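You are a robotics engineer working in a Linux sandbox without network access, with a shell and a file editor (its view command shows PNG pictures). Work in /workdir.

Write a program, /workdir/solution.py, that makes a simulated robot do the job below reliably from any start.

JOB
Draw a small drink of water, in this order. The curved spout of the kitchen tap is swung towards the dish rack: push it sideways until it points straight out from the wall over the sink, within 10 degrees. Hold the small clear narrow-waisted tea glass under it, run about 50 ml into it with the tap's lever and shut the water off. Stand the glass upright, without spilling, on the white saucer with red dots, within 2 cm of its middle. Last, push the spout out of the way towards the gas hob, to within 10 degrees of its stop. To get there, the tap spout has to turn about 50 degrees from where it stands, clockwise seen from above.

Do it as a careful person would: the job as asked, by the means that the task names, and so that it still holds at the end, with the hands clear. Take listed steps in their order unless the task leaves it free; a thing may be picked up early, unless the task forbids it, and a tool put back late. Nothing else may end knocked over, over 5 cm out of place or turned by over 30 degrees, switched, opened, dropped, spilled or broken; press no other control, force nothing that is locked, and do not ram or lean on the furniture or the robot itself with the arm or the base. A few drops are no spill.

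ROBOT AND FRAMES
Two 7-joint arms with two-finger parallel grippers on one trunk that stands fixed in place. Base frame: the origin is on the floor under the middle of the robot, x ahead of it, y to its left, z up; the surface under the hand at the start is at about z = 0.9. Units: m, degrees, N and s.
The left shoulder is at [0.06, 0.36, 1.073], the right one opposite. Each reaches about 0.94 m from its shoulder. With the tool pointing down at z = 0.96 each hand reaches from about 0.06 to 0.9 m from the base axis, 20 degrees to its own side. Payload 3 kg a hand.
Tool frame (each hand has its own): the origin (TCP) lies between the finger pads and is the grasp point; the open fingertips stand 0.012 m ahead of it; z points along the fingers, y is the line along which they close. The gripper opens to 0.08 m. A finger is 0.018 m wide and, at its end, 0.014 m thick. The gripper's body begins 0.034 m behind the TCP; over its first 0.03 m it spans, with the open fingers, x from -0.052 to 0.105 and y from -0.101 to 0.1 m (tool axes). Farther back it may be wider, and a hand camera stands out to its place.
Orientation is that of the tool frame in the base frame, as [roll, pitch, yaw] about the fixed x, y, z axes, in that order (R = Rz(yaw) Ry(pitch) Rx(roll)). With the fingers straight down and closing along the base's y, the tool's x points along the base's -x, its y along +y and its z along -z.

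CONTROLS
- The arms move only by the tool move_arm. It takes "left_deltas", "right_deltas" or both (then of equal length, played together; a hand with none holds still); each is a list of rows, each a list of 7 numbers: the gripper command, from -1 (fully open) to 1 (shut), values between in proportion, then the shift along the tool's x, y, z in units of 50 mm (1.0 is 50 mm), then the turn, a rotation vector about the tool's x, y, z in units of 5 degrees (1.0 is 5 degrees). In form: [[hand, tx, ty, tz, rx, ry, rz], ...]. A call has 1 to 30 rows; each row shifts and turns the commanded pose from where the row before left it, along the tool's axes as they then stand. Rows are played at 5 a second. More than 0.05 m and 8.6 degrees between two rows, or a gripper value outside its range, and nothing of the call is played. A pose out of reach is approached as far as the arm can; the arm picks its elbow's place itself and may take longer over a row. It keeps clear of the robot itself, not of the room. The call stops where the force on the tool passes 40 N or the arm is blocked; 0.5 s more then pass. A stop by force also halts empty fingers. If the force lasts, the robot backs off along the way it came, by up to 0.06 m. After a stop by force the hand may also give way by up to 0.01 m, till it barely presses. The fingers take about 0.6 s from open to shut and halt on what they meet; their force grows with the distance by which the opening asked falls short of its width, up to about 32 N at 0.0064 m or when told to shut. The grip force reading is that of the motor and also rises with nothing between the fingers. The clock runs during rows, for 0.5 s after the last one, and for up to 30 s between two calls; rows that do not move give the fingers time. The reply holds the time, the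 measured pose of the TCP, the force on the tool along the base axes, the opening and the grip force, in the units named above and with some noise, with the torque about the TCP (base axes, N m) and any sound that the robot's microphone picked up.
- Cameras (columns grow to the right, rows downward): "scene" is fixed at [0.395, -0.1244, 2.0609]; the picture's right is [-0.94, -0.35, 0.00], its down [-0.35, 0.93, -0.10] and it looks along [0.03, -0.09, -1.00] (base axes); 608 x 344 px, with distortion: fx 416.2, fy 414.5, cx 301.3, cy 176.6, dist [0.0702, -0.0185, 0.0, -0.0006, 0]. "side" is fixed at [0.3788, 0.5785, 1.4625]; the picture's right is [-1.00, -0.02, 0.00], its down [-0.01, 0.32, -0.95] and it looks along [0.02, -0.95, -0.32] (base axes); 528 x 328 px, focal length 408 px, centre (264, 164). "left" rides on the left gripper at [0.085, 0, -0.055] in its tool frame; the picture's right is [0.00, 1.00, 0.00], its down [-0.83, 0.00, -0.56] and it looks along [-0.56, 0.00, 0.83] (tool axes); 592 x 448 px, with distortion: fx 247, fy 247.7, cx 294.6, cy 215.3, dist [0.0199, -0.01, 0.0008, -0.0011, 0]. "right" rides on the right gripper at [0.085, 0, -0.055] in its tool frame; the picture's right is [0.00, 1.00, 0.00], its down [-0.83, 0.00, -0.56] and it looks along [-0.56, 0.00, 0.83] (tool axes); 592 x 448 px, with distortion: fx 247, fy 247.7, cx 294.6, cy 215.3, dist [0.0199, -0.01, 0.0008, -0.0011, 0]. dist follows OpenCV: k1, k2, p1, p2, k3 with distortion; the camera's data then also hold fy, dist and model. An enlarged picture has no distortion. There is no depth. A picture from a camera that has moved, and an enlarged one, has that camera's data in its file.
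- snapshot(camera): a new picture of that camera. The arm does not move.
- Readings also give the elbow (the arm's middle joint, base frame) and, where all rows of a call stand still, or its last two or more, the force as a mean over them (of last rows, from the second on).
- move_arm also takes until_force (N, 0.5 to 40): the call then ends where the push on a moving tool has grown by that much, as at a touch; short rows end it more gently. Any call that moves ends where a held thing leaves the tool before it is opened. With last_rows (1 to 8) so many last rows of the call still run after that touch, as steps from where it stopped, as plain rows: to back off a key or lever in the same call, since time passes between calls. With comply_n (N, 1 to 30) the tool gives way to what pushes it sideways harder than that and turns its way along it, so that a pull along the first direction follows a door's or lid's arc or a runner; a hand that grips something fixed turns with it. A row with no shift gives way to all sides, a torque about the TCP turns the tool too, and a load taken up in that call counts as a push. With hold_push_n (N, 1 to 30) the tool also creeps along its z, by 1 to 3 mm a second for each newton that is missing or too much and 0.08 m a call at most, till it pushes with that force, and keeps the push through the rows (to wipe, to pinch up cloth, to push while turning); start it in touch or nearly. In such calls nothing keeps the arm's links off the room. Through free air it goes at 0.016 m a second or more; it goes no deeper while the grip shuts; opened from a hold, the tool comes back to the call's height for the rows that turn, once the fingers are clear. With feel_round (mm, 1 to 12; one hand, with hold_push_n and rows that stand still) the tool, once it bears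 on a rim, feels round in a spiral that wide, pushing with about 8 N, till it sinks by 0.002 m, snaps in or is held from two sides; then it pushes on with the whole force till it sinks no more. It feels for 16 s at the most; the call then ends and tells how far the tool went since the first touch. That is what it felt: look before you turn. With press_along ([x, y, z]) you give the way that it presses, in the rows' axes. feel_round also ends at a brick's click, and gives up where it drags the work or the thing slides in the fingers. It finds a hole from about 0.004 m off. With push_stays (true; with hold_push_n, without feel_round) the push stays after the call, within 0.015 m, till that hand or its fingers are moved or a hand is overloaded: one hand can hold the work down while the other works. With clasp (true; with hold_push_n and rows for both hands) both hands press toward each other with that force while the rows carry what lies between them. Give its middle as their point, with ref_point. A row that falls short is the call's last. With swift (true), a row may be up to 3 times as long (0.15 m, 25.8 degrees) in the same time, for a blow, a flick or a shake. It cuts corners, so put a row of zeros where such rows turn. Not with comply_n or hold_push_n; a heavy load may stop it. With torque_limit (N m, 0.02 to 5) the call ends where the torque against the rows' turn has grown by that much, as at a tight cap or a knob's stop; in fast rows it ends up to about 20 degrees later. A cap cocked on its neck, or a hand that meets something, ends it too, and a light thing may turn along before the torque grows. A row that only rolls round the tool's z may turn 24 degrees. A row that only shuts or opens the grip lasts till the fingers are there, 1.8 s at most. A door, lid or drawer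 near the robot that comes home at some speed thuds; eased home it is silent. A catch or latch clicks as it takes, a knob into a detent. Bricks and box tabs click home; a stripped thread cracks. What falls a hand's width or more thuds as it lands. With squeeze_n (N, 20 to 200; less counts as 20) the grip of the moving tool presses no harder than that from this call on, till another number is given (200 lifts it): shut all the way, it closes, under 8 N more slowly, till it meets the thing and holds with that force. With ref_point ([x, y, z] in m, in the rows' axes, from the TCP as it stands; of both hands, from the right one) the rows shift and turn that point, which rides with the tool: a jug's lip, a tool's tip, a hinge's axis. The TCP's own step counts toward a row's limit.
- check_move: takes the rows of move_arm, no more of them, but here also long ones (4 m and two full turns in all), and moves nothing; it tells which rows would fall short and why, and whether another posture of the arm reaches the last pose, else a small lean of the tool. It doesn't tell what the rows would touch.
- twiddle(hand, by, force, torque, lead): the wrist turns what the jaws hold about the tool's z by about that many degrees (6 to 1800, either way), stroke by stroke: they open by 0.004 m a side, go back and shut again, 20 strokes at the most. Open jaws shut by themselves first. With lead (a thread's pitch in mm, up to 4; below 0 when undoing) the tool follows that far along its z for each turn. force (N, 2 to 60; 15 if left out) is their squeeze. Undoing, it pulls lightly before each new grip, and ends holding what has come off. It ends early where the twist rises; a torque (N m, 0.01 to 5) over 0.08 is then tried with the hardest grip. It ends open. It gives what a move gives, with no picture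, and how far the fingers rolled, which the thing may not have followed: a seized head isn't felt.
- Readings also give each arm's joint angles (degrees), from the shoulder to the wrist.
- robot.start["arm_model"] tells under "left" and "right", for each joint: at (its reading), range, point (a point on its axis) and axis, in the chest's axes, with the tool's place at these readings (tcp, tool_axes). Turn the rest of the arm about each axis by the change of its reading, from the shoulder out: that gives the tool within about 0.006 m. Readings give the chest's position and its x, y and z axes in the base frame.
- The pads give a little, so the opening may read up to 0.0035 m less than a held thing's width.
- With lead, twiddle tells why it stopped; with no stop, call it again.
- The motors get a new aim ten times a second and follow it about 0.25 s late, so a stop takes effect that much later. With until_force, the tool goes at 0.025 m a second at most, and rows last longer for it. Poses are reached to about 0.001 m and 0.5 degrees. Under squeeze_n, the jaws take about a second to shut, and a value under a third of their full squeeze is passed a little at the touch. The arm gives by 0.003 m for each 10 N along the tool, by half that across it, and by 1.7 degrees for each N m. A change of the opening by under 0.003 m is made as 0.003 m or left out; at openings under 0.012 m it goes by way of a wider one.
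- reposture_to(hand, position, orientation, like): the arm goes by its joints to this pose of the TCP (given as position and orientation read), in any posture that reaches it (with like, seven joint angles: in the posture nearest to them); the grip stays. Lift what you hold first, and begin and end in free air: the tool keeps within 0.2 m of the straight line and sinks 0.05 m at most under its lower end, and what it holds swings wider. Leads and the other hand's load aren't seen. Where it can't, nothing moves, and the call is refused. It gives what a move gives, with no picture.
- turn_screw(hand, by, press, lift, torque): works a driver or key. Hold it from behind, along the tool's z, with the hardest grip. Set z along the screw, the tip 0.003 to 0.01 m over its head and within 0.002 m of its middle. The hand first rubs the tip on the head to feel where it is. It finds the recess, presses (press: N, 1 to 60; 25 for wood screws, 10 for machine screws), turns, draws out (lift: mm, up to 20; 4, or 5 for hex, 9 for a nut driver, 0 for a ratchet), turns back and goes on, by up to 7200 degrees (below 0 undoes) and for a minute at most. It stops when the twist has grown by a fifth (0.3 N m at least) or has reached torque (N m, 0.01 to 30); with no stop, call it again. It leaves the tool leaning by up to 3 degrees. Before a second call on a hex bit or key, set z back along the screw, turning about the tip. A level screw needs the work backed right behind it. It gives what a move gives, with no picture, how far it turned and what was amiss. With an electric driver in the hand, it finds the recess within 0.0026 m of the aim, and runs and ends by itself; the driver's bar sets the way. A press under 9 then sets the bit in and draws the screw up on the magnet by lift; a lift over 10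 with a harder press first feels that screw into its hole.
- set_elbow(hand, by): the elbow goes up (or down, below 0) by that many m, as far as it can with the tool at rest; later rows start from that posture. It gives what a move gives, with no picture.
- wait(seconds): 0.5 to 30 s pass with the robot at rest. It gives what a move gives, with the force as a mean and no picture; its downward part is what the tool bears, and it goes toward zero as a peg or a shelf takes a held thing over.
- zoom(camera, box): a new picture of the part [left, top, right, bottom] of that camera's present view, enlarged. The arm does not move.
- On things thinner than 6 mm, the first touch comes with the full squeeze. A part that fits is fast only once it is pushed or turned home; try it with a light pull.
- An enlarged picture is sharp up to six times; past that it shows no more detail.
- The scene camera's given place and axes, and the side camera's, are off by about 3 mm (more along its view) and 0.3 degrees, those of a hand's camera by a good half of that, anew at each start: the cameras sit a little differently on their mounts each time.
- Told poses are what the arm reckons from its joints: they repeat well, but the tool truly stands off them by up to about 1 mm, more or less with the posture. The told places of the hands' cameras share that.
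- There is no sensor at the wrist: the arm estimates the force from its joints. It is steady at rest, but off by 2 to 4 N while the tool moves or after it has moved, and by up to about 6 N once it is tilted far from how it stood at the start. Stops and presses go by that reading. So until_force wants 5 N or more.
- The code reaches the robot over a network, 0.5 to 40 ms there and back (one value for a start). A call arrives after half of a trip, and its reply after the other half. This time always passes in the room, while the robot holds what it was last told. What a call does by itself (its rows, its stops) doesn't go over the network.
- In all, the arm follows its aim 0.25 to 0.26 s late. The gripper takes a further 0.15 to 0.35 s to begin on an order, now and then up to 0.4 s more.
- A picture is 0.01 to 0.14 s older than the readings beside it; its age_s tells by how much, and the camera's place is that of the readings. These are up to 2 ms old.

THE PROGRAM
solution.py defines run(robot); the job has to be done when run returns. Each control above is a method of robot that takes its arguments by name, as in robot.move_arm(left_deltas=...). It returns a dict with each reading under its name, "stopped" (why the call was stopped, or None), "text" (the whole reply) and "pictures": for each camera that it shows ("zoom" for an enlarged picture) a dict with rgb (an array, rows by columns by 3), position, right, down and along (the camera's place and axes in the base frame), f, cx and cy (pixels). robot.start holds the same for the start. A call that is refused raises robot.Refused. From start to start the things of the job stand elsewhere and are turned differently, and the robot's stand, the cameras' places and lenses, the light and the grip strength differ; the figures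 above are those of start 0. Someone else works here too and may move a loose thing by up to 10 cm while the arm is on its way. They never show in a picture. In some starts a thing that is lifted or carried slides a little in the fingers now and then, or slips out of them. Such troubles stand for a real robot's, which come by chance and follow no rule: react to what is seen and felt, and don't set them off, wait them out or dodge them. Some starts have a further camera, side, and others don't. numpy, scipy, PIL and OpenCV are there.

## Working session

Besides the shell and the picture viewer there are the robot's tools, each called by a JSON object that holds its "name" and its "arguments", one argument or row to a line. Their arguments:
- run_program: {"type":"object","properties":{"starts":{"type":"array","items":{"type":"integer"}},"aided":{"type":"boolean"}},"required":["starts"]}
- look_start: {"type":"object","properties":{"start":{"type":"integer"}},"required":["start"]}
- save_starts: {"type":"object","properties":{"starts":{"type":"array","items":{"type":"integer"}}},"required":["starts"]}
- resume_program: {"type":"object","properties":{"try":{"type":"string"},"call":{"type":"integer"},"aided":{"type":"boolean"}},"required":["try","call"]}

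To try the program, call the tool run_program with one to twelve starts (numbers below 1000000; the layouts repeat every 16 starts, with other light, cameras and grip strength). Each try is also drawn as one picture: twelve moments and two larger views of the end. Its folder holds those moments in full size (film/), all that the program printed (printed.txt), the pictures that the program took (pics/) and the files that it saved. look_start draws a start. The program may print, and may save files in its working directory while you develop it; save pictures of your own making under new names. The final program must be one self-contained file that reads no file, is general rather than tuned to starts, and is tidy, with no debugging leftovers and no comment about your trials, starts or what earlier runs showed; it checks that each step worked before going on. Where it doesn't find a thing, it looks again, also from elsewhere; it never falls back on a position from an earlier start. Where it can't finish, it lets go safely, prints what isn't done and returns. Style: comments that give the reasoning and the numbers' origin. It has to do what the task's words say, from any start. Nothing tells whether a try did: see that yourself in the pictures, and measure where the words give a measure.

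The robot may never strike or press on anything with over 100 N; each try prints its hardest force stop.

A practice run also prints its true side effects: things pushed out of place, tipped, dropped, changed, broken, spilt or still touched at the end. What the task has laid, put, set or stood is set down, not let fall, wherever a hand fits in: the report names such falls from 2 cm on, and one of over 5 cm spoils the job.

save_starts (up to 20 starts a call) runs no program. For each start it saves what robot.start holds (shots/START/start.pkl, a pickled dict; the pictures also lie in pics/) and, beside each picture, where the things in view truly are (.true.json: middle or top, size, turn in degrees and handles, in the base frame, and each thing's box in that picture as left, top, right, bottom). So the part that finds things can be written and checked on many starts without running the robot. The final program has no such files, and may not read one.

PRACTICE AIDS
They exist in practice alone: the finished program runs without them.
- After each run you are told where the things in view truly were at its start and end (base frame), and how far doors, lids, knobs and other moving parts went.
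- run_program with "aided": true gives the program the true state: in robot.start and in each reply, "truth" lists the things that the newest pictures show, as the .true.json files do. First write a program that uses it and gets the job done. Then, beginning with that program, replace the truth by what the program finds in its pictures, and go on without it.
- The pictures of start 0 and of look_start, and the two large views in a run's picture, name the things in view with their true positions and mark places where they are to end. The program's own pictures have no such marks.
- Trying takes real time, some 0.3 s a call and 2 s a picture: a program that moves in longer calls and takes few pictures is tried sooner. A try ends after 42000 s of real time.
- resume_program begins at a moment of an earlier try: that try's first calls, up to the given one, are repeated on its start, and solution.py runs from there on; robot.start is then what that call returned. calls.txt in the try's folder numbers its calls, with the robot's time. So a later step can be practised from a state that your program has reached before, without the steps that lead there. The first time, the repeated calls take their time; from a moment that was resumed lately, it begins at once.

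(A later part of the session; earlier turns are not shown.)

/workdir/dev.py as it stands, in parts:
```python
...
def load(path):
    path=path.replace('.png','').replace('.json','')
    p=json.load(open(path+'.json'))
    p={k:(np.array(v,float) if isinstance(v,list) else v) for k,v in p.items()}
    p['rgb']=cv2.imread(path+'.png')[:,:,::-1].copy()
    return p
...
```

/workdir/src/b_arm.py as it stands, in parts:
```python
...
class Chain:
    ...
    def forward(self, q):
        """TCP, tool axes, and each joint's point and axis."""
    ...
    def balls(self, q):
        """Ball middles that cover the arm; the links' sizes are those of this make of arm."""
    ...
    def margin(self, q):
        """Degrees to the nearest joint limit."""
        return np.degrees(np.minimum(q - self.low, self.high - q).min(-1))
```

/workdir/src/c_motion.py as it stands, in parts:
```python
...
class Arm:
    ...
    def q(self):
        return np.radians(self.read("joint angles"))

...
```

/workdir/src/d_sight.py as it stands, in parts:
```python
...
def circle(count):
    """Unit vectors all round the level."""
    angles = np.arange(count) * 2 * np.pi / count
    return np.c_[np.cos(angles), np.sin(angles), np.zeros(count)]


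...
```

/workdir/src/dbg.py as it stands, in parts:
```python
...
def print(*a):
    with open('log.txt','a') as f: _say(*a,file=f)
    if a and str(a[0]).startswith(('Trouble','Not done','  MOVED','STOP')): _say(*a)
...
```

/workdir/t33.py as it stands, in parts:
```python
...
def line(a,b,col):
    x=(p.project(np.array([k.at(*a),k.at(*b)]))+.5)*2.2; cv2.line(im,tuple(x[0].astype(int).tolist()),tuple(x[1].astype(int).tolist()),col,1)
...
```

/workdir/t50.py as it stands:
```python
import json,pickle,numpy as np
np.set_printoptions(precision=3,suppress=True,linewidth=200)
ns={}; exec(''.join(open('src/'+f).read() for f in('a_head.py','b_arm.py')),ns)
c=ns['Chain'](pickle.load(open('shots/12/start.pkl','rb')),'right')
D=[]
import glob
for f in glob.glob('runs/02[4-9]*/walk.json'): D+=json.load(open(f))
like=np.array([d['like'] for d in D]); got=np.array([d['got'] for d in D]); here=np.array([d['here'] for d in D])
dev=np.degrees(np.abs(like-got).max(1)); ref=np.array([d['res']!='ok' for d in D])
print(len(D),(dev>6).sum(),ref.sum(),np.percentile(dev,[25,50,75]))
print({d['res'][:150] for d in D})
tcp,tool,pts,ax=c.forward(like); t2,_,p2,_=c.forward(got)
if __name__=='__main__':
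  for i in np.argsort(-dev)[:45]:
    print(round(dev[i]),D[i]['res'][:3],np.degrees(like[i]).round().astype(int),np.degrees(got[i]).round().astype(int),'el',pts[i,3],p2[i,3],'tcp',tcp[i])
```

```bash
cd /workdir && cat > t51.py <<'EOF'
from t50 import *
import cv2
img=np.full((500,1500,3),255,np.uint8)
col=lambda i:(0,0,255) if (dev[i]>6 and not ref[i]) else (255,0,0) if ref[i] else (0,160,0)
mg=c.margin(like)
for i in range(len(D)):
    e=pts[i,3]; cv2.circle(img,(int(250+e[0]*600),int(250-(e[1]+0.36)*600)),3,col(i),-1)
    cv2.circle(img,(int(750+np.degrees(like[i,1])*2.4),int(480-(np.degrees(like[i,3])-60)*4)),3,col(i),-1)
    cv2.circle(img,(int(1200+tcp[i,0]*400),int(480-(tcp[i,2]-0.9)*450)),3,col(i),-1)
for x in(-0.2,-0.1,0,0.1): cv2.line(img,(int(250+x*600),0),(int(250+x*600),500),(200,200,200),1)
cv2.imwrite('v/walk.png',img)
ok=(dev<6)&~ref
print('ok elbow x min',np.sort(pts[ok,3,0])[:12])
bad=~ok&~ref&(pts[:,3,0]>-0.16)
for i in np.nonzero(bad)[0]: print(round(dev[i]),np.degrees(like[i]).round().astype(int),np.degrees(got[i]).round().astype(int),'el',pts[i,3],'tcp',tcp[i])
EOF
python3 t51.py
```

```text
520 153 45 [ 0.614  1.532 16.772]
{'ok', 'refused it found no way there; nothing moved'}
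ok elbow x min [-0.259 -0.256 -0.248 -0.242 -0.242 -0.241 -0.237 -0.237 -0.233 -0.229 -0.225 -0.224]
13 [ 46 -84 -20 147  28 131  23] [ 32 -79 -17 145  27 137  10] el [-0.135 -0.599  1.182] tcp [ 0.051 -0.317  1.261]
24 [ 36 -58  15  99 -28  62   0] [ 60 -52  14  96 -51  74  12] el [-0.134 -0.476  1.31 ] tcp [ 0.143 -0.18   1.701]
27 [-50 -67  28 138 -14  38   0] [-30 -58  20 136 -40  46  18] el [-0.077 -0.135  1.266] tcp [ 0.413 -0.434  1.446]
72 [-80 -93  13 111 -19  85 -84] [ -8 -54  39 104 -75 135 -46] el [ 0.024 -0.041  1.135] tcp [ 0.099 -0.284  1.573]
56 [ -67  -92  -40  142   61   36 -102] [-122  -50  -32  140  100   93 -110] el [-0.112 -0.087  1.126] tcp [-0.162 -0.575  1.485]
33 [-94 -86 -39 168  68  65 -76] [-126  -66  -24  166   84   98  -82] el [ 0.029 -0.047  1.161] tcp [ 0.011 -0.593  1.321]
19 [-100  -65  -44  129   72   60  -30] [-120  -50  -40  128   87   79  -34] el [ 0.05  -0.091  1.259] tcp [-0.258 -0.512  1.513]
24 [-97 -71 -23 131  68  49 -13] [-121  -62  -20  130   84   69  -17] el [ 0.06  -0.083  1.247] tcp [-0.094 -0.553  1.579]
16 [-113  -93  -32  157   95   41   -1] [-128  -84  -31  158  101   58    1] el [ 0.145 -0.049  1.125] tcp [-0.149 -0.467  1.454]
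84 [ 40 -69  -3 112   8  93   1] [-44 -62  -5 105  55 130 -47] el [-0.14  -0.534  1.264] tcp [ 0.168 -0.266  1.512]
21 [ 54 -74   8 122 -72  54   1] [ 75 -70  10 121 -87  72   3] el [-0.117 -0.579  1.24 ] tcp [ 0.151 -0.278  1.669]
17 [ 88 -49  36 131 -77 100  23] [106 -41  28 130 -84 113  25] el [ 0.006 -0.551  1.333] tcp [-0.013 -0.087  1.468]
32 [ 73 -76  30 114 -83  68  42] [ 106  -57   35  115 -108   98   40] el [-0.064 -0.625  1.218] tcp [-0.101 -0.313  1.692]
51 [ 37 -66 -23 120 -40  47 -57] [ -1 -55 -11 122  11  39 -91] el [-0.126 -0.54   1.273] tcp [ 0.384 -0.469  1.566]
32 [ 63 -93  30 142 -38  39 -59] [ 93 -74  31 138 -70  65 -40] el [-0.123 -0.625  1.127] tcp [-0.074 -0.167  1.515]
8 [ 65 -84  25 128  58 -17 -27] [ 64 -85  23 130  51 -16 -20] el [-0.099 -0.624  1.18 ] tcp [-0.087 -0.328  1.692]
11 [-46 -93  35 163   3  93 -39] [-35 -86  30 163  -4  93 -28] el [-0.126 -0.096  1.123] tcp [ 0.216 -0.43   1.154]
29 [ -2 -54 -17  97   7 103 -46] [-31 -47 -13  96  23 108 -62] el [-0.149 -0.376  1.324] tcp [ 0.232 -0.485  1.53 ]
8 [-111  -56  -24   89   68   79  -71] [-120  -53  -26   88   76   86  -72] el [ 0.108 -0.142  1.311] tcp [-0.04  -0.382  1.77 ]
6 [-103  -69  -10   53   85  119  -45] [-99 -69  -5  53  79 116 -44] el [ 0.103 -0.098  1.264] tcp [0.305 0.004 1.628]
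26 [ 32 -56  19 115 -51  64  -6] [ 58 -50  13 114 -69  81   2] el [-0.14  -0.455  1.313] tcp [ 0.244 -0.155  1.598]
18 [ 74 -90  51 168 -17  62 -26] [ 86 -76  42 167 -35  70 -11] el [-0.091 -0.645  1.125] tcp [ 0.043 -0.103  1.196]
16 [ 32 -70 -36 128  40  80 -85] [ 16 -59 -34 126  52  92 -94] el [-0.147 -0.546  1.245] tcp [ 0.307 -0.398  1.461]
8 [ 62 -75  21 150 -42  98  -2] [ 71 -72  19 149 -46 104   3] el [-0.099 -0.598  1.231] tcp [ 0.185 -0.229  1.306]
25 [ -8 -54  41  98 -30  59 -29] [ 15 -39  40  95 -55  72 -17] el [-0.15  -0.277  1.309] tcp [ 0.251 -0.014  1.618]
62 [-63 -93 -13 129  48  75  11] [-124  -69  -26  125   87  127   -7] el [-0.104 -0.084  1.136] tcp [ 0.085 -0.362  1.56 ]
29 [-38 -86  39 127  54 106 -18] [-10 -63  40 130  33  84   1] el [-0.151 -0.127  1.162] tcp [ 0.284 -0.053  1.26 ]
52 [-55 -93 -27 151  85  68  27] [-107  -69  -21  152  112  118   33] el [-0.155 -0.12   1.128] tcp [ 0.078 -0.467  1.515]
7 [-61 -64 -39  81  83  43 -19] [-66 -60 -43  80  90  48 -19] el [-0.109 -0.161  1.27 ] tcp [-0.34  -0.363  1.791]
8 [ -83  -48    8   94 -148   -1  103] [ -80  -48    6   95 -142    0   95] el [ 0.048 -0.178  1.344] tcp [ 0.227 -0.566  1.755]
241 [ -53  -72  -24  103 -133   -8   62] [ -86  -68  -10  114  108   14 -149] el [-0.134 -0.16   1.243] tcp [-0.08  -0.483  1.726]
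66 [ -93  -93    1   87   76   -5 -105] [-159  -58  -53   94  134   54  -80] el [ 0.079 -0.04   1.138] tcp [-0.003  0.132  1.707]
43 [-97 -69   2  91  19  56 -96] [-66 -66  10  91 -24  57 -72] el [ 0.096 -0.096  1.262] tcp [ 0.121 -0.347  1.779]
38 [-58 -82  21 117 -24  58 -41] [-20 -64  27 113 -62  82 -19] el [-0.075 -0.087  1.193] tcp [ 0.22  -0.317  1.627]
80 [-56 -86  10 111  31  86   3] [ 24 -60  22 110 -40  92  59] el [-0.1   -0.094  1.176] tcp [ 0.201 -0.238  1.556]
```

View /workdir/v/walk.png

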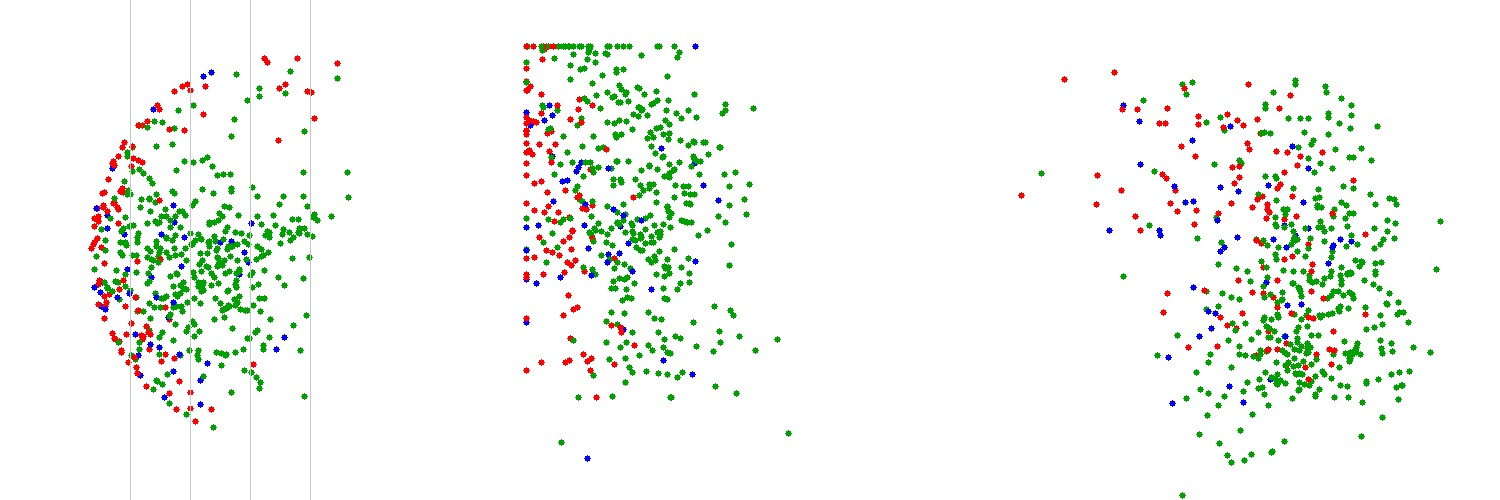

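```bash
cd /workdir && cat > t52.py <<'EOF'
from t50 import *
import cv2
sh=pts[:,1]; el=pts[:,3]; wr=pts[:,4]
fw=np.c_[np.cos(like[:,0]),np.sin(like[:,0])]
ahead=((wr-sh)[:,:2]*fw).sum(1); rad=np.linalg.norm((wr-sh)[:,:2],axis=1)
img=np.full((500,1500,3),255,np.uint8)
col=lambda i:(0,0,255) if (dev[i]>6 and not ref[i]) else (255,0,0) if ref[i] else (0,160,0)
for i in range(len(D)):
    cv2.circle(img,(int(250+ahead[i]*700),int(480-(wr[i,2]-sh[i,2])*700)),3,col(i),-1)
    cv2.circle(img,(int(750+ahead[i]*700),int(250-np.degrees(like[i,1])*2.4)),3,col(i),-1)
    cv2.circle(img,(int(1250+ahead[i]*700),int(250-(el[i,2]-wr[i,2])*500)),3,col(i),-1)
for x in(250,750,1250): cv2.line(img,(x,0),(x,500),(200,200,200),1)
cv2.imwrite('v/walk.png',img)
for a in(-0.1,-0.05,0,0.05,0.1,0.15,0.2): m=(ahead>a)&(ahead<a+0.05)&~ref; print(a,m.sum(),(dev[m]>6).sum(),dev[m].max().round(1))
for i in np.nonzero(ref)[0]:
    line=here[i]+np.linspace(0,1,11)[:,None]*(like[i]-here[i]); t=c.forward(line)[0]
    b=c.balls(line); H=len(c.HAND)+5
    own=ns['gaps'](b[:,:H],c.RADII[:H],b[:,-9:],c.RADII[-9:]).min()
    print(np.degrees(here[i]).round().astype(int),np.degrees(like[i]).round().astype(int),'ah %.2f'%ahead[i],'sink %.3f'%(min(t[0,2],t[-1,2])-t[:,2].min()),'own %.3f'%own,t[-1].round(2))
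EOF
python3 t52.py
```

```text
520 153 45 [ 0.614  1.532 16.772]
{'refused it found no way there; nothing moved', 'ok'}
-0.1 26 20 109.1
-0.05 38 20 112.3
0 55 17 121.0
0.05 52 13 33.1
0.1 60 1 17.2
0.15 57 0 4.2
0.2 61 0 4.4
[  0 -70  16 163  64 104 -53] [ 21 -93  16 152  29  69 -40] ah -0.04 sink 0.000 own 0.067 [ 0.17 -0.16  1.34]
[ -5 -77  41 146  70 104 -28] [ 21 -82  47 130  30 102 -14] ah -0.09 sink 0.001 own 0.165 [-0.   -0.03  1.22]
[ 29 -65   8 137 -10  33 -31] [ 38 -93 -10 123 -17  27 -38] ah -0.20 sink 0.000 own 0.282 [ 0.08 -0.5   1.69]
[ 19 -62  28 118 -57  74 -12] [ 28 -53  50  98 -73  76  -2] ah -0.09 sink 0.000 own 0.311 [-0.02 -0.01  1.66]
[  7 -56 -32 156  34  65  -6] [ 38 -82   8 141  52  80 -30] ah -0.02 sink 0.000 own 0.150 [ 0.05 -0.11  1.41]
[ 30 -49 -32 120  19  93 -30] [-12 -82  -4 151  29  87 -45] ah 0.02 sink 0.000 own 0.151 [ 0.25 -0.31  1.29]
[ 52 -26  16 109  -5  48 -22] [  9 -69   6 124  -5  48   6] ah -0.00 sink 0.000 own 0.338 [ 0.27 -0.28  1.59]
[ 20 -24  42 100 -32  60 -43] [ 34 -37  63 143 -19  62 -57] ah 0.10 sink 0.000 own 0.196 [0.11 0.05 1.07]
[ 55 -57  34 152 -54 115 -47] [ 67 -23  41 139 -32  93 -42] ah 0.24 sink 0.000 own 0.127 [ 0.07 -0.02  1.11]
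[ -3 -30   5  86 -34  83   4] [  5 -68  34  65 -58  96  27] ah -0.38 sink 0.000 own 0.350 [-0.19 -0.25  1.73]
[ 32 -39   8 115  34  36 -27] [ 59 -67   6 118  27  71 -55] ah -0.01 sink 0.000 own 0.344 [ 0.05 -0.13  1.55]
[ 32 -39   8 115  34  36 -27] [  1 -79  31 111   5  72 -53] ah -0.18 sink 0.000 own 0.349 [ 0.1  -0.07  1.54]
[ 63 -53  15 163  37  29 -40] [ 66 -78  16 135  52  68 -48] ah -0.02 sink 0.000 own 0.140 [-0.1  -0.11  1.45]
[ -67  -72   -8  120   78   44 -104] [ -63  -93   16  110   79   56 -109] ah -0.29 sink 0.000 own 0.327 [ 0.23 -0.04  1.64]
[-79 -67  -6 167  88  51 -11] [-68 -93 -11 168  53  68   6] ah 0.03 sink 0.000 own 0.092 [ 0.22 -0.52  1.29]
[-58 -78 -19 125  81  96 -18] [-51 -93 -15  99  46  61 -44] ah -0.36 sink 0.000 own 0.311 [-0.15 -0.21  1.7 ]
[ 26 -35  18  92  -2  87 -37] [ 29 -24  42  86 -32 110 -60] ah 0.14 sink 0.000 own 0.356 [ 0.21 -0.    1.47]
[101 -24 -12 141 -21  33  -2] [ 96 -41  11 108 -27  71 -38] ah 0.17 sink 0.000 own 0.266 [-0.02  0.01  1.52]
[ 49 -28  -1 133  16  95   9] [ 54 -59  -5 116 -18  90  18] ah 0.05 sink 0.000 own 0.226 [ 0.27 -0.24  1.46]
[  7 -41 -27 143   1  93  15] [ 31 -76   4 135 -33  55 -13] ah -0.00 sink 0.000 own 0.152 [ 0.26 -0.27  1.52]
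[  84  -55   17  162  119   -5 -100] [  49  -92   -7  149  108   30 -114] ah -0.04 sink 0.000 own 0.121 [ 0.17 -0.27  1.55]
[  84  -55   17  162  119   -5 -100] [ 59 -68  41 129  75  36 -79] ah -0.01 sink 0.000 own 0.121 [-0.23  0.    1.45]
[ 86 -78  25 110 -46 128  49] [ 59 -59  47 138 -68 109  34] ah 0.07 sink 0.000 own 0.186 [ 0.06 -0.14  1.42]
[ -4 -19  -4  96  -1 103  -8] [ -5 -54   6 123  15  73 -29] ah 0.12 sink 0.000 own 0.326 [ 0.38 -0.3   1.43]
[ 19 -13  31 126 -58  72 -60] [ 31 -13  55 130 -58  49 -63] ah 0.21 sink 0.000 own 0.229 [0.18 0.18 1.12]
[ 49 -39  13 142 -63  54  25] [ 49 -66  38 111 -27  67 -11] ah -0.08 sink 0.000 own 0.200 [-0.06 -0.06  1.55]
[ 62 -74  63 160 -24  60   4] [ 21 -88  32 124 -16  81   4] ah -0.16 sink 0.000 own 0.098 [ 0.04 -0.16  1.48]
[ 60 -72  78 148 -95  98   4] [ 26 -86  81 150 -75  65 -20] ah -0.02 sink 0.000 own 0.102 [0.04 0.04 1.27]
[ 28 -52  38 142 -97 132 -35] [-12 -83  64 154 -95  88 -28] ah 0.01 sink 0.000 own 0.088 [ 0.22 -0.13  1.42]
[ 12 -45  41 120  -7 162  36] [ 34 -23  59 115  25 124  40] ah 0.13 sink 0.000 own 0.145 [-0.08 -0.04  1.17]
[ 12 -45  41 120  -7 162  36] [ 18 -36  61  90   4 130   7] ah -0.05 sink 0.004 own 0.147 [-0.02 -0.01  1.33]
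[ 67 -41   2 154 -37 151   4] [ 39 -23  29 168 -61 152   5] ah 0.21 sink 0.000 own 0.031 [ 0.21 -0.33  1.22]
[ 46 -10  19 152  18  86 -34] [ 43 -54  39 117  44  54 -55] ah 0.03 sink 0.000 own 0.123 [-0.1   0.09  1.44]
[ 58 -25  34 129  53  76  10] [ 67 -20  36 134  17  96   3] ah 0.28 sink 0.000 own 0.183 [-0.07 -0.05  1.07]
[ 23 -33  10 135 -11  84 -84] [ 20 -59   1 114   6 100 -70] ah 0.04 sink 0.000 own 0.235 [ 0.24 -0.26  1.44]
[ 23 -33  10 135 -11  84 -84] [ 31 -71 -12 138  -1  59 -66] ah 0.04 sink 0.000 own 0.235 [ 0.33 -0.3   1.42]
[ 71 -12   1 152  42  47  10] [ 88 -45   8 125  45  31  36] ah 0.19 sink 0.000 own 0.201 [-0.04  0.06  1.52]
[ 27 -26  31 129  30  74   2] [ 53 -57  12 128  -9  64  22] ah 0.11 sink 0.000 own 0.271 [ 0.18 -0.05  1.43]
[  5 -66  10 126 -16  72  17] [ 25 -89  27 109  18  57 -10] ah -0.26 sink 0.000 own 0.307 [-0.15 -0.11  1.6 ]
[-15 -62  16 116  51 102  14] [ -3 -93  41 117  33 113 -16] ah -0.23 sink 0.000 own 0.246 [ 0.02 -0.02  1.28]
[-18 -29  -1 150   1  34  21] [ 16 -70   2 139 -32  64  -4] ah 0.06 sink 0.000 own 0.228 [ 0.33 -0.35  1.42]
[ -4 -26   4 152  96  65 -52] [-19 -53   6 126  64  93  -9] ah 0.14 sink 0.000 own 0.184 [ 0.35 -0.21  1.43]
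[  6 -21  -3 121  -5 143 -52] [-14 -51   0 119  22 103 -12] ah 0.13 sink 0.000 own 0.179 [ 0.32 -0.34  1.38]
[ -6 -68  46 139  47  80  44] [ 28 -72  48 137  39  69  37] ah -0.00 sink 0.000 own 0.203 [0.03 0.05 1.24]
[ 24 -60  22 110 -40  92  59] [ 41 -49  43 112 -40 104  43] ah 0.04 sink 0.000 own 0.298 [ 0.09 -0.07  1.44]
```

View /workdir/v/walk.png

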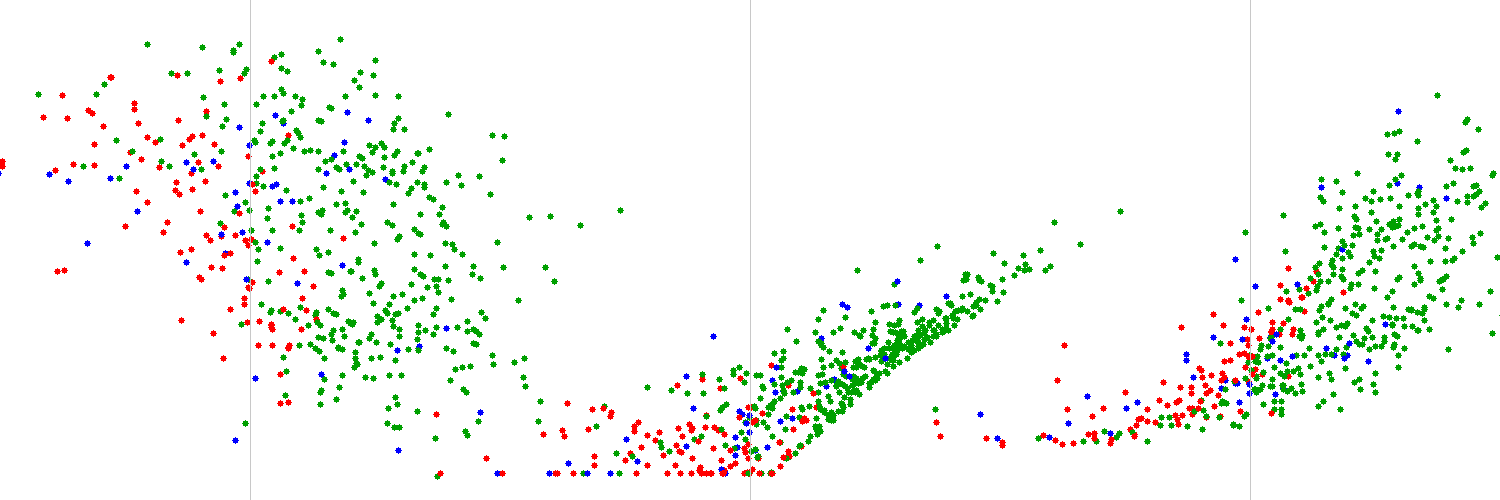

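```bash
cd /workdir && cat > t53.py <<'EOF'
from t50 import *
import cv2,re
sh=pts[:,1]; el=pts[:,3]; wr=pts[:,4]
def ah(c,q):
    p=c.forward(q)[2]; return ((p[:,4]-p[:,1])[:,:2]*np.c_[np.cos(q[:,0]),np.sin(q[:,0])]).sum(1)
ahead=ah(c,like)
b=c.balls(like)[:,:c.MOVING]
d=(np.linalg.norm(b[...,:2],axis=2)-c.RADII[:c.MOVING]).min(1)
for i in np.nonzero(ref&(ahead>0.09))[0]: print('ah %.2f'%ahead[i],'trunk %.2f'%d[i],'el',el[i],np.degrees(like[i]).round())
m=(ahead>0.12)&~ref
print(np.sort(d[m])[:20]); print(np.sort(el[m,0])[:20])
# postures used in real runs
cl=ns['Chain'](pickle.load(open('shots/12/start.pkl','rb')),'left')
rows={}
for f in glob.glob('runs/02[0-3]*/log.txt'):
    ph=''
    for l in open(f):
        if l.startswith('=='): ph=l[3:].strip()
        m=re.match(r'#\d+ \S+ move (.) .* q (\[.*?\])',l)
        if m:
            cc=c if m[1]=='r' else cl; q=np.radians([eval(m[2])])
            bb=cc.balls(q)[:,:c.MOVING]
            rows.setdefault((m[1],ph),[]).append((ah(cc,q)[0],(np.linalg.norm(bb[...,:2],axis=2)-c.RADII[:c.MOVING]).min(),cc.forward(q)[2][0,3,0],np.degrees(q[0,1])))
for k,v in rows.items(): print(k,np.array(v).min(0))
print(c.points,c.axes)
EOF
python3 t53.py
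```

```text
520 153 45 [ 0.614  1.532 16.772]
{'refused it found no way there; nothing moved', 'ok'}
ah 0.10 trunk -0.03 el [-0.114 -0.387  1.349] [ 34. -37.  63. 143. -19.  62. -57.]
ah 0.24 trunk -0.02 el [-0.017 -0.401  1.388] [ 67. -23.  41. 139. -32.  93. -42.]
ah 0.14 trunk -0.04 el [-0.031 -0.347  1.387] [ 29. -24.  42.  86. -32. 110. -60.]
ah 0.17 trunk -0.02 el [ 0.058 -0.506  1.365] [ 96. -41.  11. 108. -27.  71. -38.]
ah 0.12 trunk 0.21 el [-0.147 -0.335  1.325] [ -5. -54.   6. 123.  15.  73. -29.]
ah 0.21 trunk -0.03 el [ 0.002 -0.316  1.392] [ 31. -13.  55. 130. -58.  49. -63.]
ah 0.13 trunk -0.01 el [-0.049 -0.347  1.381] [ 34. -23.  59. 115.  25. 124.  40.]
ah 0.21 trunk 0.15 el [-0.009 -0.364  1.393] [ 39. -23.  29. 168. -61. 152.   5.]
ah 0.28 trunk -0.03 el [-0.002 -0.38   1.393] [ 67. -20.  36. 134.  17.  96.   3.]
ah 0.19 trunk -0.02 el [ 0.044 -0.526  1.354] [ 88. -45.   8. 125.  45.  31.  36.]
ah 0.11 trunk 0.06 el [-0.086 -0.527  1.313] [ 53. -57.  12. 128.  -9.  64.  22.]
ah 0.14 trunk 0.19 el [-0.128 -0.286  1.33 ] [-19. -53.   6. 126.  64.  93.  -9.]
ah 0.13 trunk 0.22 el [-0.127 -0.314  1.338] [-14. -51.   0. 119.  22. 103. -12.]
[-0.044 -0.038 -0.035 -0.031 -0.026 -0.022 -0.021 -0.012 -0.011 -0.005 -0.003  0.002  0.005  0.006  0.006  0.007  0.012  0.014  0.014  0.018]
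[-0.187 -0.186 -0.17  -0.17  -0.168 -0.168 -0.166 -0.164 -0.16  -0.158 -0.158 -0.156 -0.153 -0.152 -0.151 -0.147 -0.14  -0.139 -0.134 -0.132]
('l', 'park_left') [  0.093   0.143  -0.095 -44.   ]
('r', 'swing_spout') [ -0.162  -0.041  -0.15  -81.   ]
('r', 'pick_glass') [ -0.074   0.023  -0.239 -85.   ]
('r', 'pass_to_left') [ -0.057  -0.018  -0.106 -83.   ]
('l', 'pass_to_left') [ -0.028   0.167  -0.081 -42.   ]
('l', 'fill_glass') [ 0.158  0.216  0.237 22.   ]
('r', 'fill_glass') [ -0.285  -0.004  -0.103 -83.   ]
('r', 'shut_water') [ -0.272   0.194   0.114 -58.   ]
('r', 'pass_to_right') [ -0.016  -0.031  -0.195 -82.   ]
('l', 'pass_to_right') [-0.028  0.173  0.133  1.   ]
('r', 'hover_over_saucer') [ -0.066   0.007  -0.155 -82.   ]
('r', 'touch_down') [ -0.069   0.005  -0.155 -83.   ]
('r', 'release') [ -0.069   0.009  -0.155 -82.   ]
('l', 'shut_water') [-0.12   0.169  0.257 55.   ]
('l', 'touch_down') [-0.118  0.17   0.26  57.   ]
('l', 'release') [-0.117  0.172  0.262 48.   ]
[[ 0.06  -0.36   1.073]
 [ 0.06  -0.36   1.073]
 [-0.042 -0.352  1.373]
 [ 0.036 -0.364  1.399]
 [ 0.388 -0.419  1.563]
 [ 0.388 -0.419  1.563]
 [ 0.475 -0.432  1.456]] [[ 0.     0.     1.   ]
 [ 0.073  0.997  0.   ]
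 [-0.32   0.023  0.947]
 [ 0.143  0.989  0.024]
 [ 0.965 -0.145  0.218]
 [ 0.148  0.989 -0.   ]
 [ 0.    -0.    -1.   ]]
```

```bash
cd /workdir && cat > t54.py <<'EOF'
from t50 import *
import cv2,re
Q=[]
for f in glob.glob('runs/0[012]*/log.txt'):
    if '024' in f: continue
    for l in open(f):
        m=re.match(r'#\d+ \S+ repo r .* q (\[.*?\]) dq (\S+)',l)
        if m and float(m[2])<6: Q.append(eval(m[1]))
Q=np.radians(np.unique(Q,axis=0)); print(len(Q))
allq=np.vstack([like,Q]); lab=np.r_[np.where(ref,2,dev>6),np.full(len(Q),3)]
t,R,p,a=c.forward(allq); sh,el,wr=p[:,1],p[:,3],p[:,4]
w=wr-sh; rad=np.linalg.norm(w[:,:2],axis=1); u=w/np.linalg.norm(w,axis=1,keepdims=True)
e=el-sh; e=e-(e*u).sum(1,keepdims=True)*u; e/=np.linalg.norm(e,axis=1,keepdims=True)
up=np.array([0,0,1.])-u[:,2:]*u; up/=np.linalg.norm(up,axis=1,keepdims=True)
sw=np.degrees(np.arctan2((np.cross(up,e)*u).sum(1),(up*e).sum(1)))
img=np.full((500,1500,3),255,np.uint8); C=[(0,160,0),(0,0,255),(255,0,0),(170,200,170)]
for i in np.argsort(-lab,kind='stable'):
    cv2.circle(img,(int(10+rad[i]*650),int(250-np.degrees(allq[i,1])*2.4)),3,C[lab[i]],-1)
    cv2.circle(img,(int(510+rad[i]*650),int(250-sw[i]*1.35)),3,C[lab[i]],-1)
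    cv2.circle(img,(int(1150+w[i,0]*500),int(250-w[i,1]*500)),3,C[lab[i]],-1)
for x in(10,510,1150): cv2.line(img,(x,0),(x,500),(200,200,200),1)
cv2.line(img,(0,250),(1500,250),(200,200,200),1)
cv2.imwrite('v/walk.png',img)
EOF
python3 t54.py
```

```text
520 153 45 [ 0.614  1.532 16.772]
{'refused it found no way there; nothing moved', 'ok'}
523
```

View /workdir/v/walk.png

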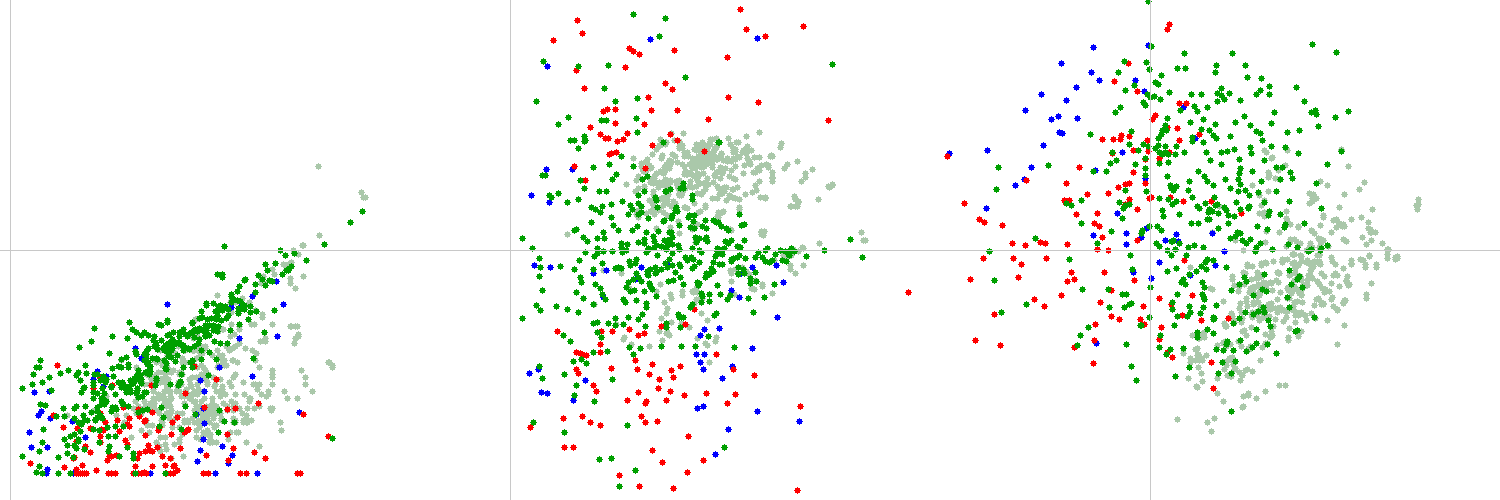

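```bash
cd /workdir && cat > t55.py <<'EOF'
from t50 import *
import re,itertools
Q=[]
for f in glob.glob('runs/0[012]*/log.txt'):
    if '024' in f: continue
    for l in open(f):
        m=re.match(r'#\d+ \S+ repo r .* q (\[.*?\]) dq (\S+)',l)
        if m and float(m[2])<6: Q.append(eval(m[1]))
Q=np.radians(np.unique(Q,axis=0))
bad=(dev>6)&~ref
allq=np.vstack([like[~ref],Q]); lab=np.r_[bad[~ref],np.zeros(len(Q),bool)]
def feats(q):
    t,R,p,a=c.forward(q); sh,up_,el,wr=p[:,1],p[:,2],p[:,3],p[:,4]
    F={f'q{i+1}':np.degrees(q[:,i]) for i in range(7)}
    for n,v in(('el',el),('wr',wr),('t',t),('tz',R[:,:,2]),('ew',el-wr),('et',el-t)):
        for i in range(3): F[n+'xyz'[i]]=v[:,i]
    w=wr-sh; F['rad']=np.linalg.norm(w[:,:2],axis=1); F['trad']=np.linalg.norm((t-sh)[:,:2],axis=1)
    fw=np.c_[np.cos(q[:,0]),np.sin(q[:,0])]
    F['ahead']=(w[:,:2]*fw).sum(1); F['tahead']=((t-sh)[:,:2]*fw).sum(1)
    F['margin']=c.margin(q)
    J=np.concatenate([np.cross(a,t[:,None]-p),0.3*a],2); U,S,V=np.linalg.svd(J); F['smin']=S[:,-1]
    n=U[:,:,-1]; mid=(c.low+c.high)/2
    F['pull']=np.abs((n*(q-mid)).sum(1)); F['pull2']=np.abs((n*(q-mid)/(c.high-c.low)**2).sum(1)); F['pull0']=np.abs((n*(q-c.q0)).sum(1)); F['pullq2']=np.abs(n[:,1]*q[:,1])
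    F['behind']=((el-sh)[:,:2]*(t-sh)[:,:2]).sum(1)/F['trad']
    return F
F=feats(allq)
if __name__=='__main__':
  res=[]
  for k,v in F.items():
    for s in(1,-1):
        th=np.sort(s*v[lab])[-2]; res.append((((s*v>th)&~lab).sum(),k,s,s*th))
  print((~lab).sum(),lab.sum()); print(sorted(res)[::-1][:8])
  from scipy.optimize import minimize
  res=[]
  for a,b in itertools.combinations(F,2):
    X=np.c_[F[a],F[b]]; X=np.c_[(X-X.mean(0))/X.std(0),np.ones(len(X))]
    r=minimize(lambda w:np.logaddexp(0,-(2*lab-1)*(X@w)).sum()+0.01*w@w,np.zeros(3)); res.append((round(r.fun),a,b,r.x.round(1)))
  for r in sorted(res,key=lambda r:r[0])[:8]: print(r)
EOF
python3 t55.py
```

```text
520 153 45 [ 0.614  1.532 16.772]
{'ok', 'refused it found no way there; nothing moved'}
890 108
[(np.int64(728), 'etz', 1, np.float64(-0.013032936785373428)), (np.int64(590), 'wrx', 1, np.float64(0.2161523564937664)), (np.int64(481), 'ewz', 1, np.float64(-0.04214912412055183)), (np.int64(473), 'ahead', 1, np.float64(0.09479394341071096)), (np.int64(407), 'tz', -1, np.float64(1.148963739550997)), (np.int64(372), 'tx', 1, np.float64(0.41264671838779743)), (np.int64(338), 'q2', 1, np.float64(-48.58119799167628)), (np.int64(327), 'elz', 1, np.float64(1.3325199527042721))]
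(139, 'elz', 'tz', array([-2.4,  1.7, -4.5]))
(139, 'elz', 'etz', array([-1.8, -1.8, -4.5]))
(140, 'q2', 'etz', array([-2.5, -1.6, -4.9]))
(140, 'tz', 'etz', array([-4.4, -6.6, -4.5]))
(141, 'q2', 'tz', array([-3.3,  1.4, -5. ]))
(146, 'q2', 'wrx', array([-2.1, -1.7, -4.7]))
(149, 'elz', 'wrx', array([-1.5, -1.8, -4.2]))
(150, 'etz', 'margin', array([-2. , -1.6, -4.1]))
```

```bash
cd /workdir && cat > t56.py <<'EOF'
from t55 import *
import cv2
img=np.full((500,1500,3),255,np.uint8)
G=feats(got[bad])
# highest elbow for that wrist
def top(q):
    t,R,p,a=c.forward(q); sh,el,wr=p[:,1],p[:,3],p[:,4]
    u=wr-sh; u/=np.linalg.norm(u,axis=1,keepdims=True); al=((el-sh)*u).sum(1); r=np.linalg.norm(el-sh-al[:,None]*u,axis=1)
    return sh[:,2]+al*u[:,2]+r*np.sqrt(1-u[:,2]**2)
T=top(allq); TG=top(got[bad])
for FF,TT,cols in((F,T,[(0,0,255) if l else (0,160,0) for l in lab]),(G,TG,[(0,0,0)]*999)):
  for i in range(len(TT)):
    cv2.circle(img,(int((FF['tz'][i]-0.9)*500),int(480-(FF['elz'][i]-1.05)*1300)),2,cols[i],-1)
    cv2.circle(img,(int(500+(FF['tz'][i]-0.9)*500),int(20+(TT[i]-FF['elz'][i])*1800)),2,cols[i],-1)
    cv2.circle(img,(int(1300+FF['etz'][i]*500),int(20+(TT[i]-FF['elz'][i])*1800)),2,cols[i],-1)
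cv2.line(img,(1300,0),(1300,500),(200,200,200),1)
cv2.imwrite('v/walk.png',img)
i=np.argsort(-np.where(lab,F['etz'],-9))[:5]; print(F['etz'][i],np.degrees(allq[i]).round())
EOF
python3 t56.py
```

```text
520 153 45 [ 0.614  1.532 16.772]
{'ok', 'refused it found no way there; nothing moved'}
[-0.011 -0.013 -0.013 -0.018 -0.02 ] [[ -3. -84. -61. 168.   5.  38. -40.]
 [ 13. -90.  63. 168.  11.  57.  45.]
 [ 19. -70.  29. 149.  -3.  66.  22.]
 [-13. -86. -37. 168.  -3.  56. -13.]
 [ -6. -93.  27. 168.   8.  80.  22.]]
```

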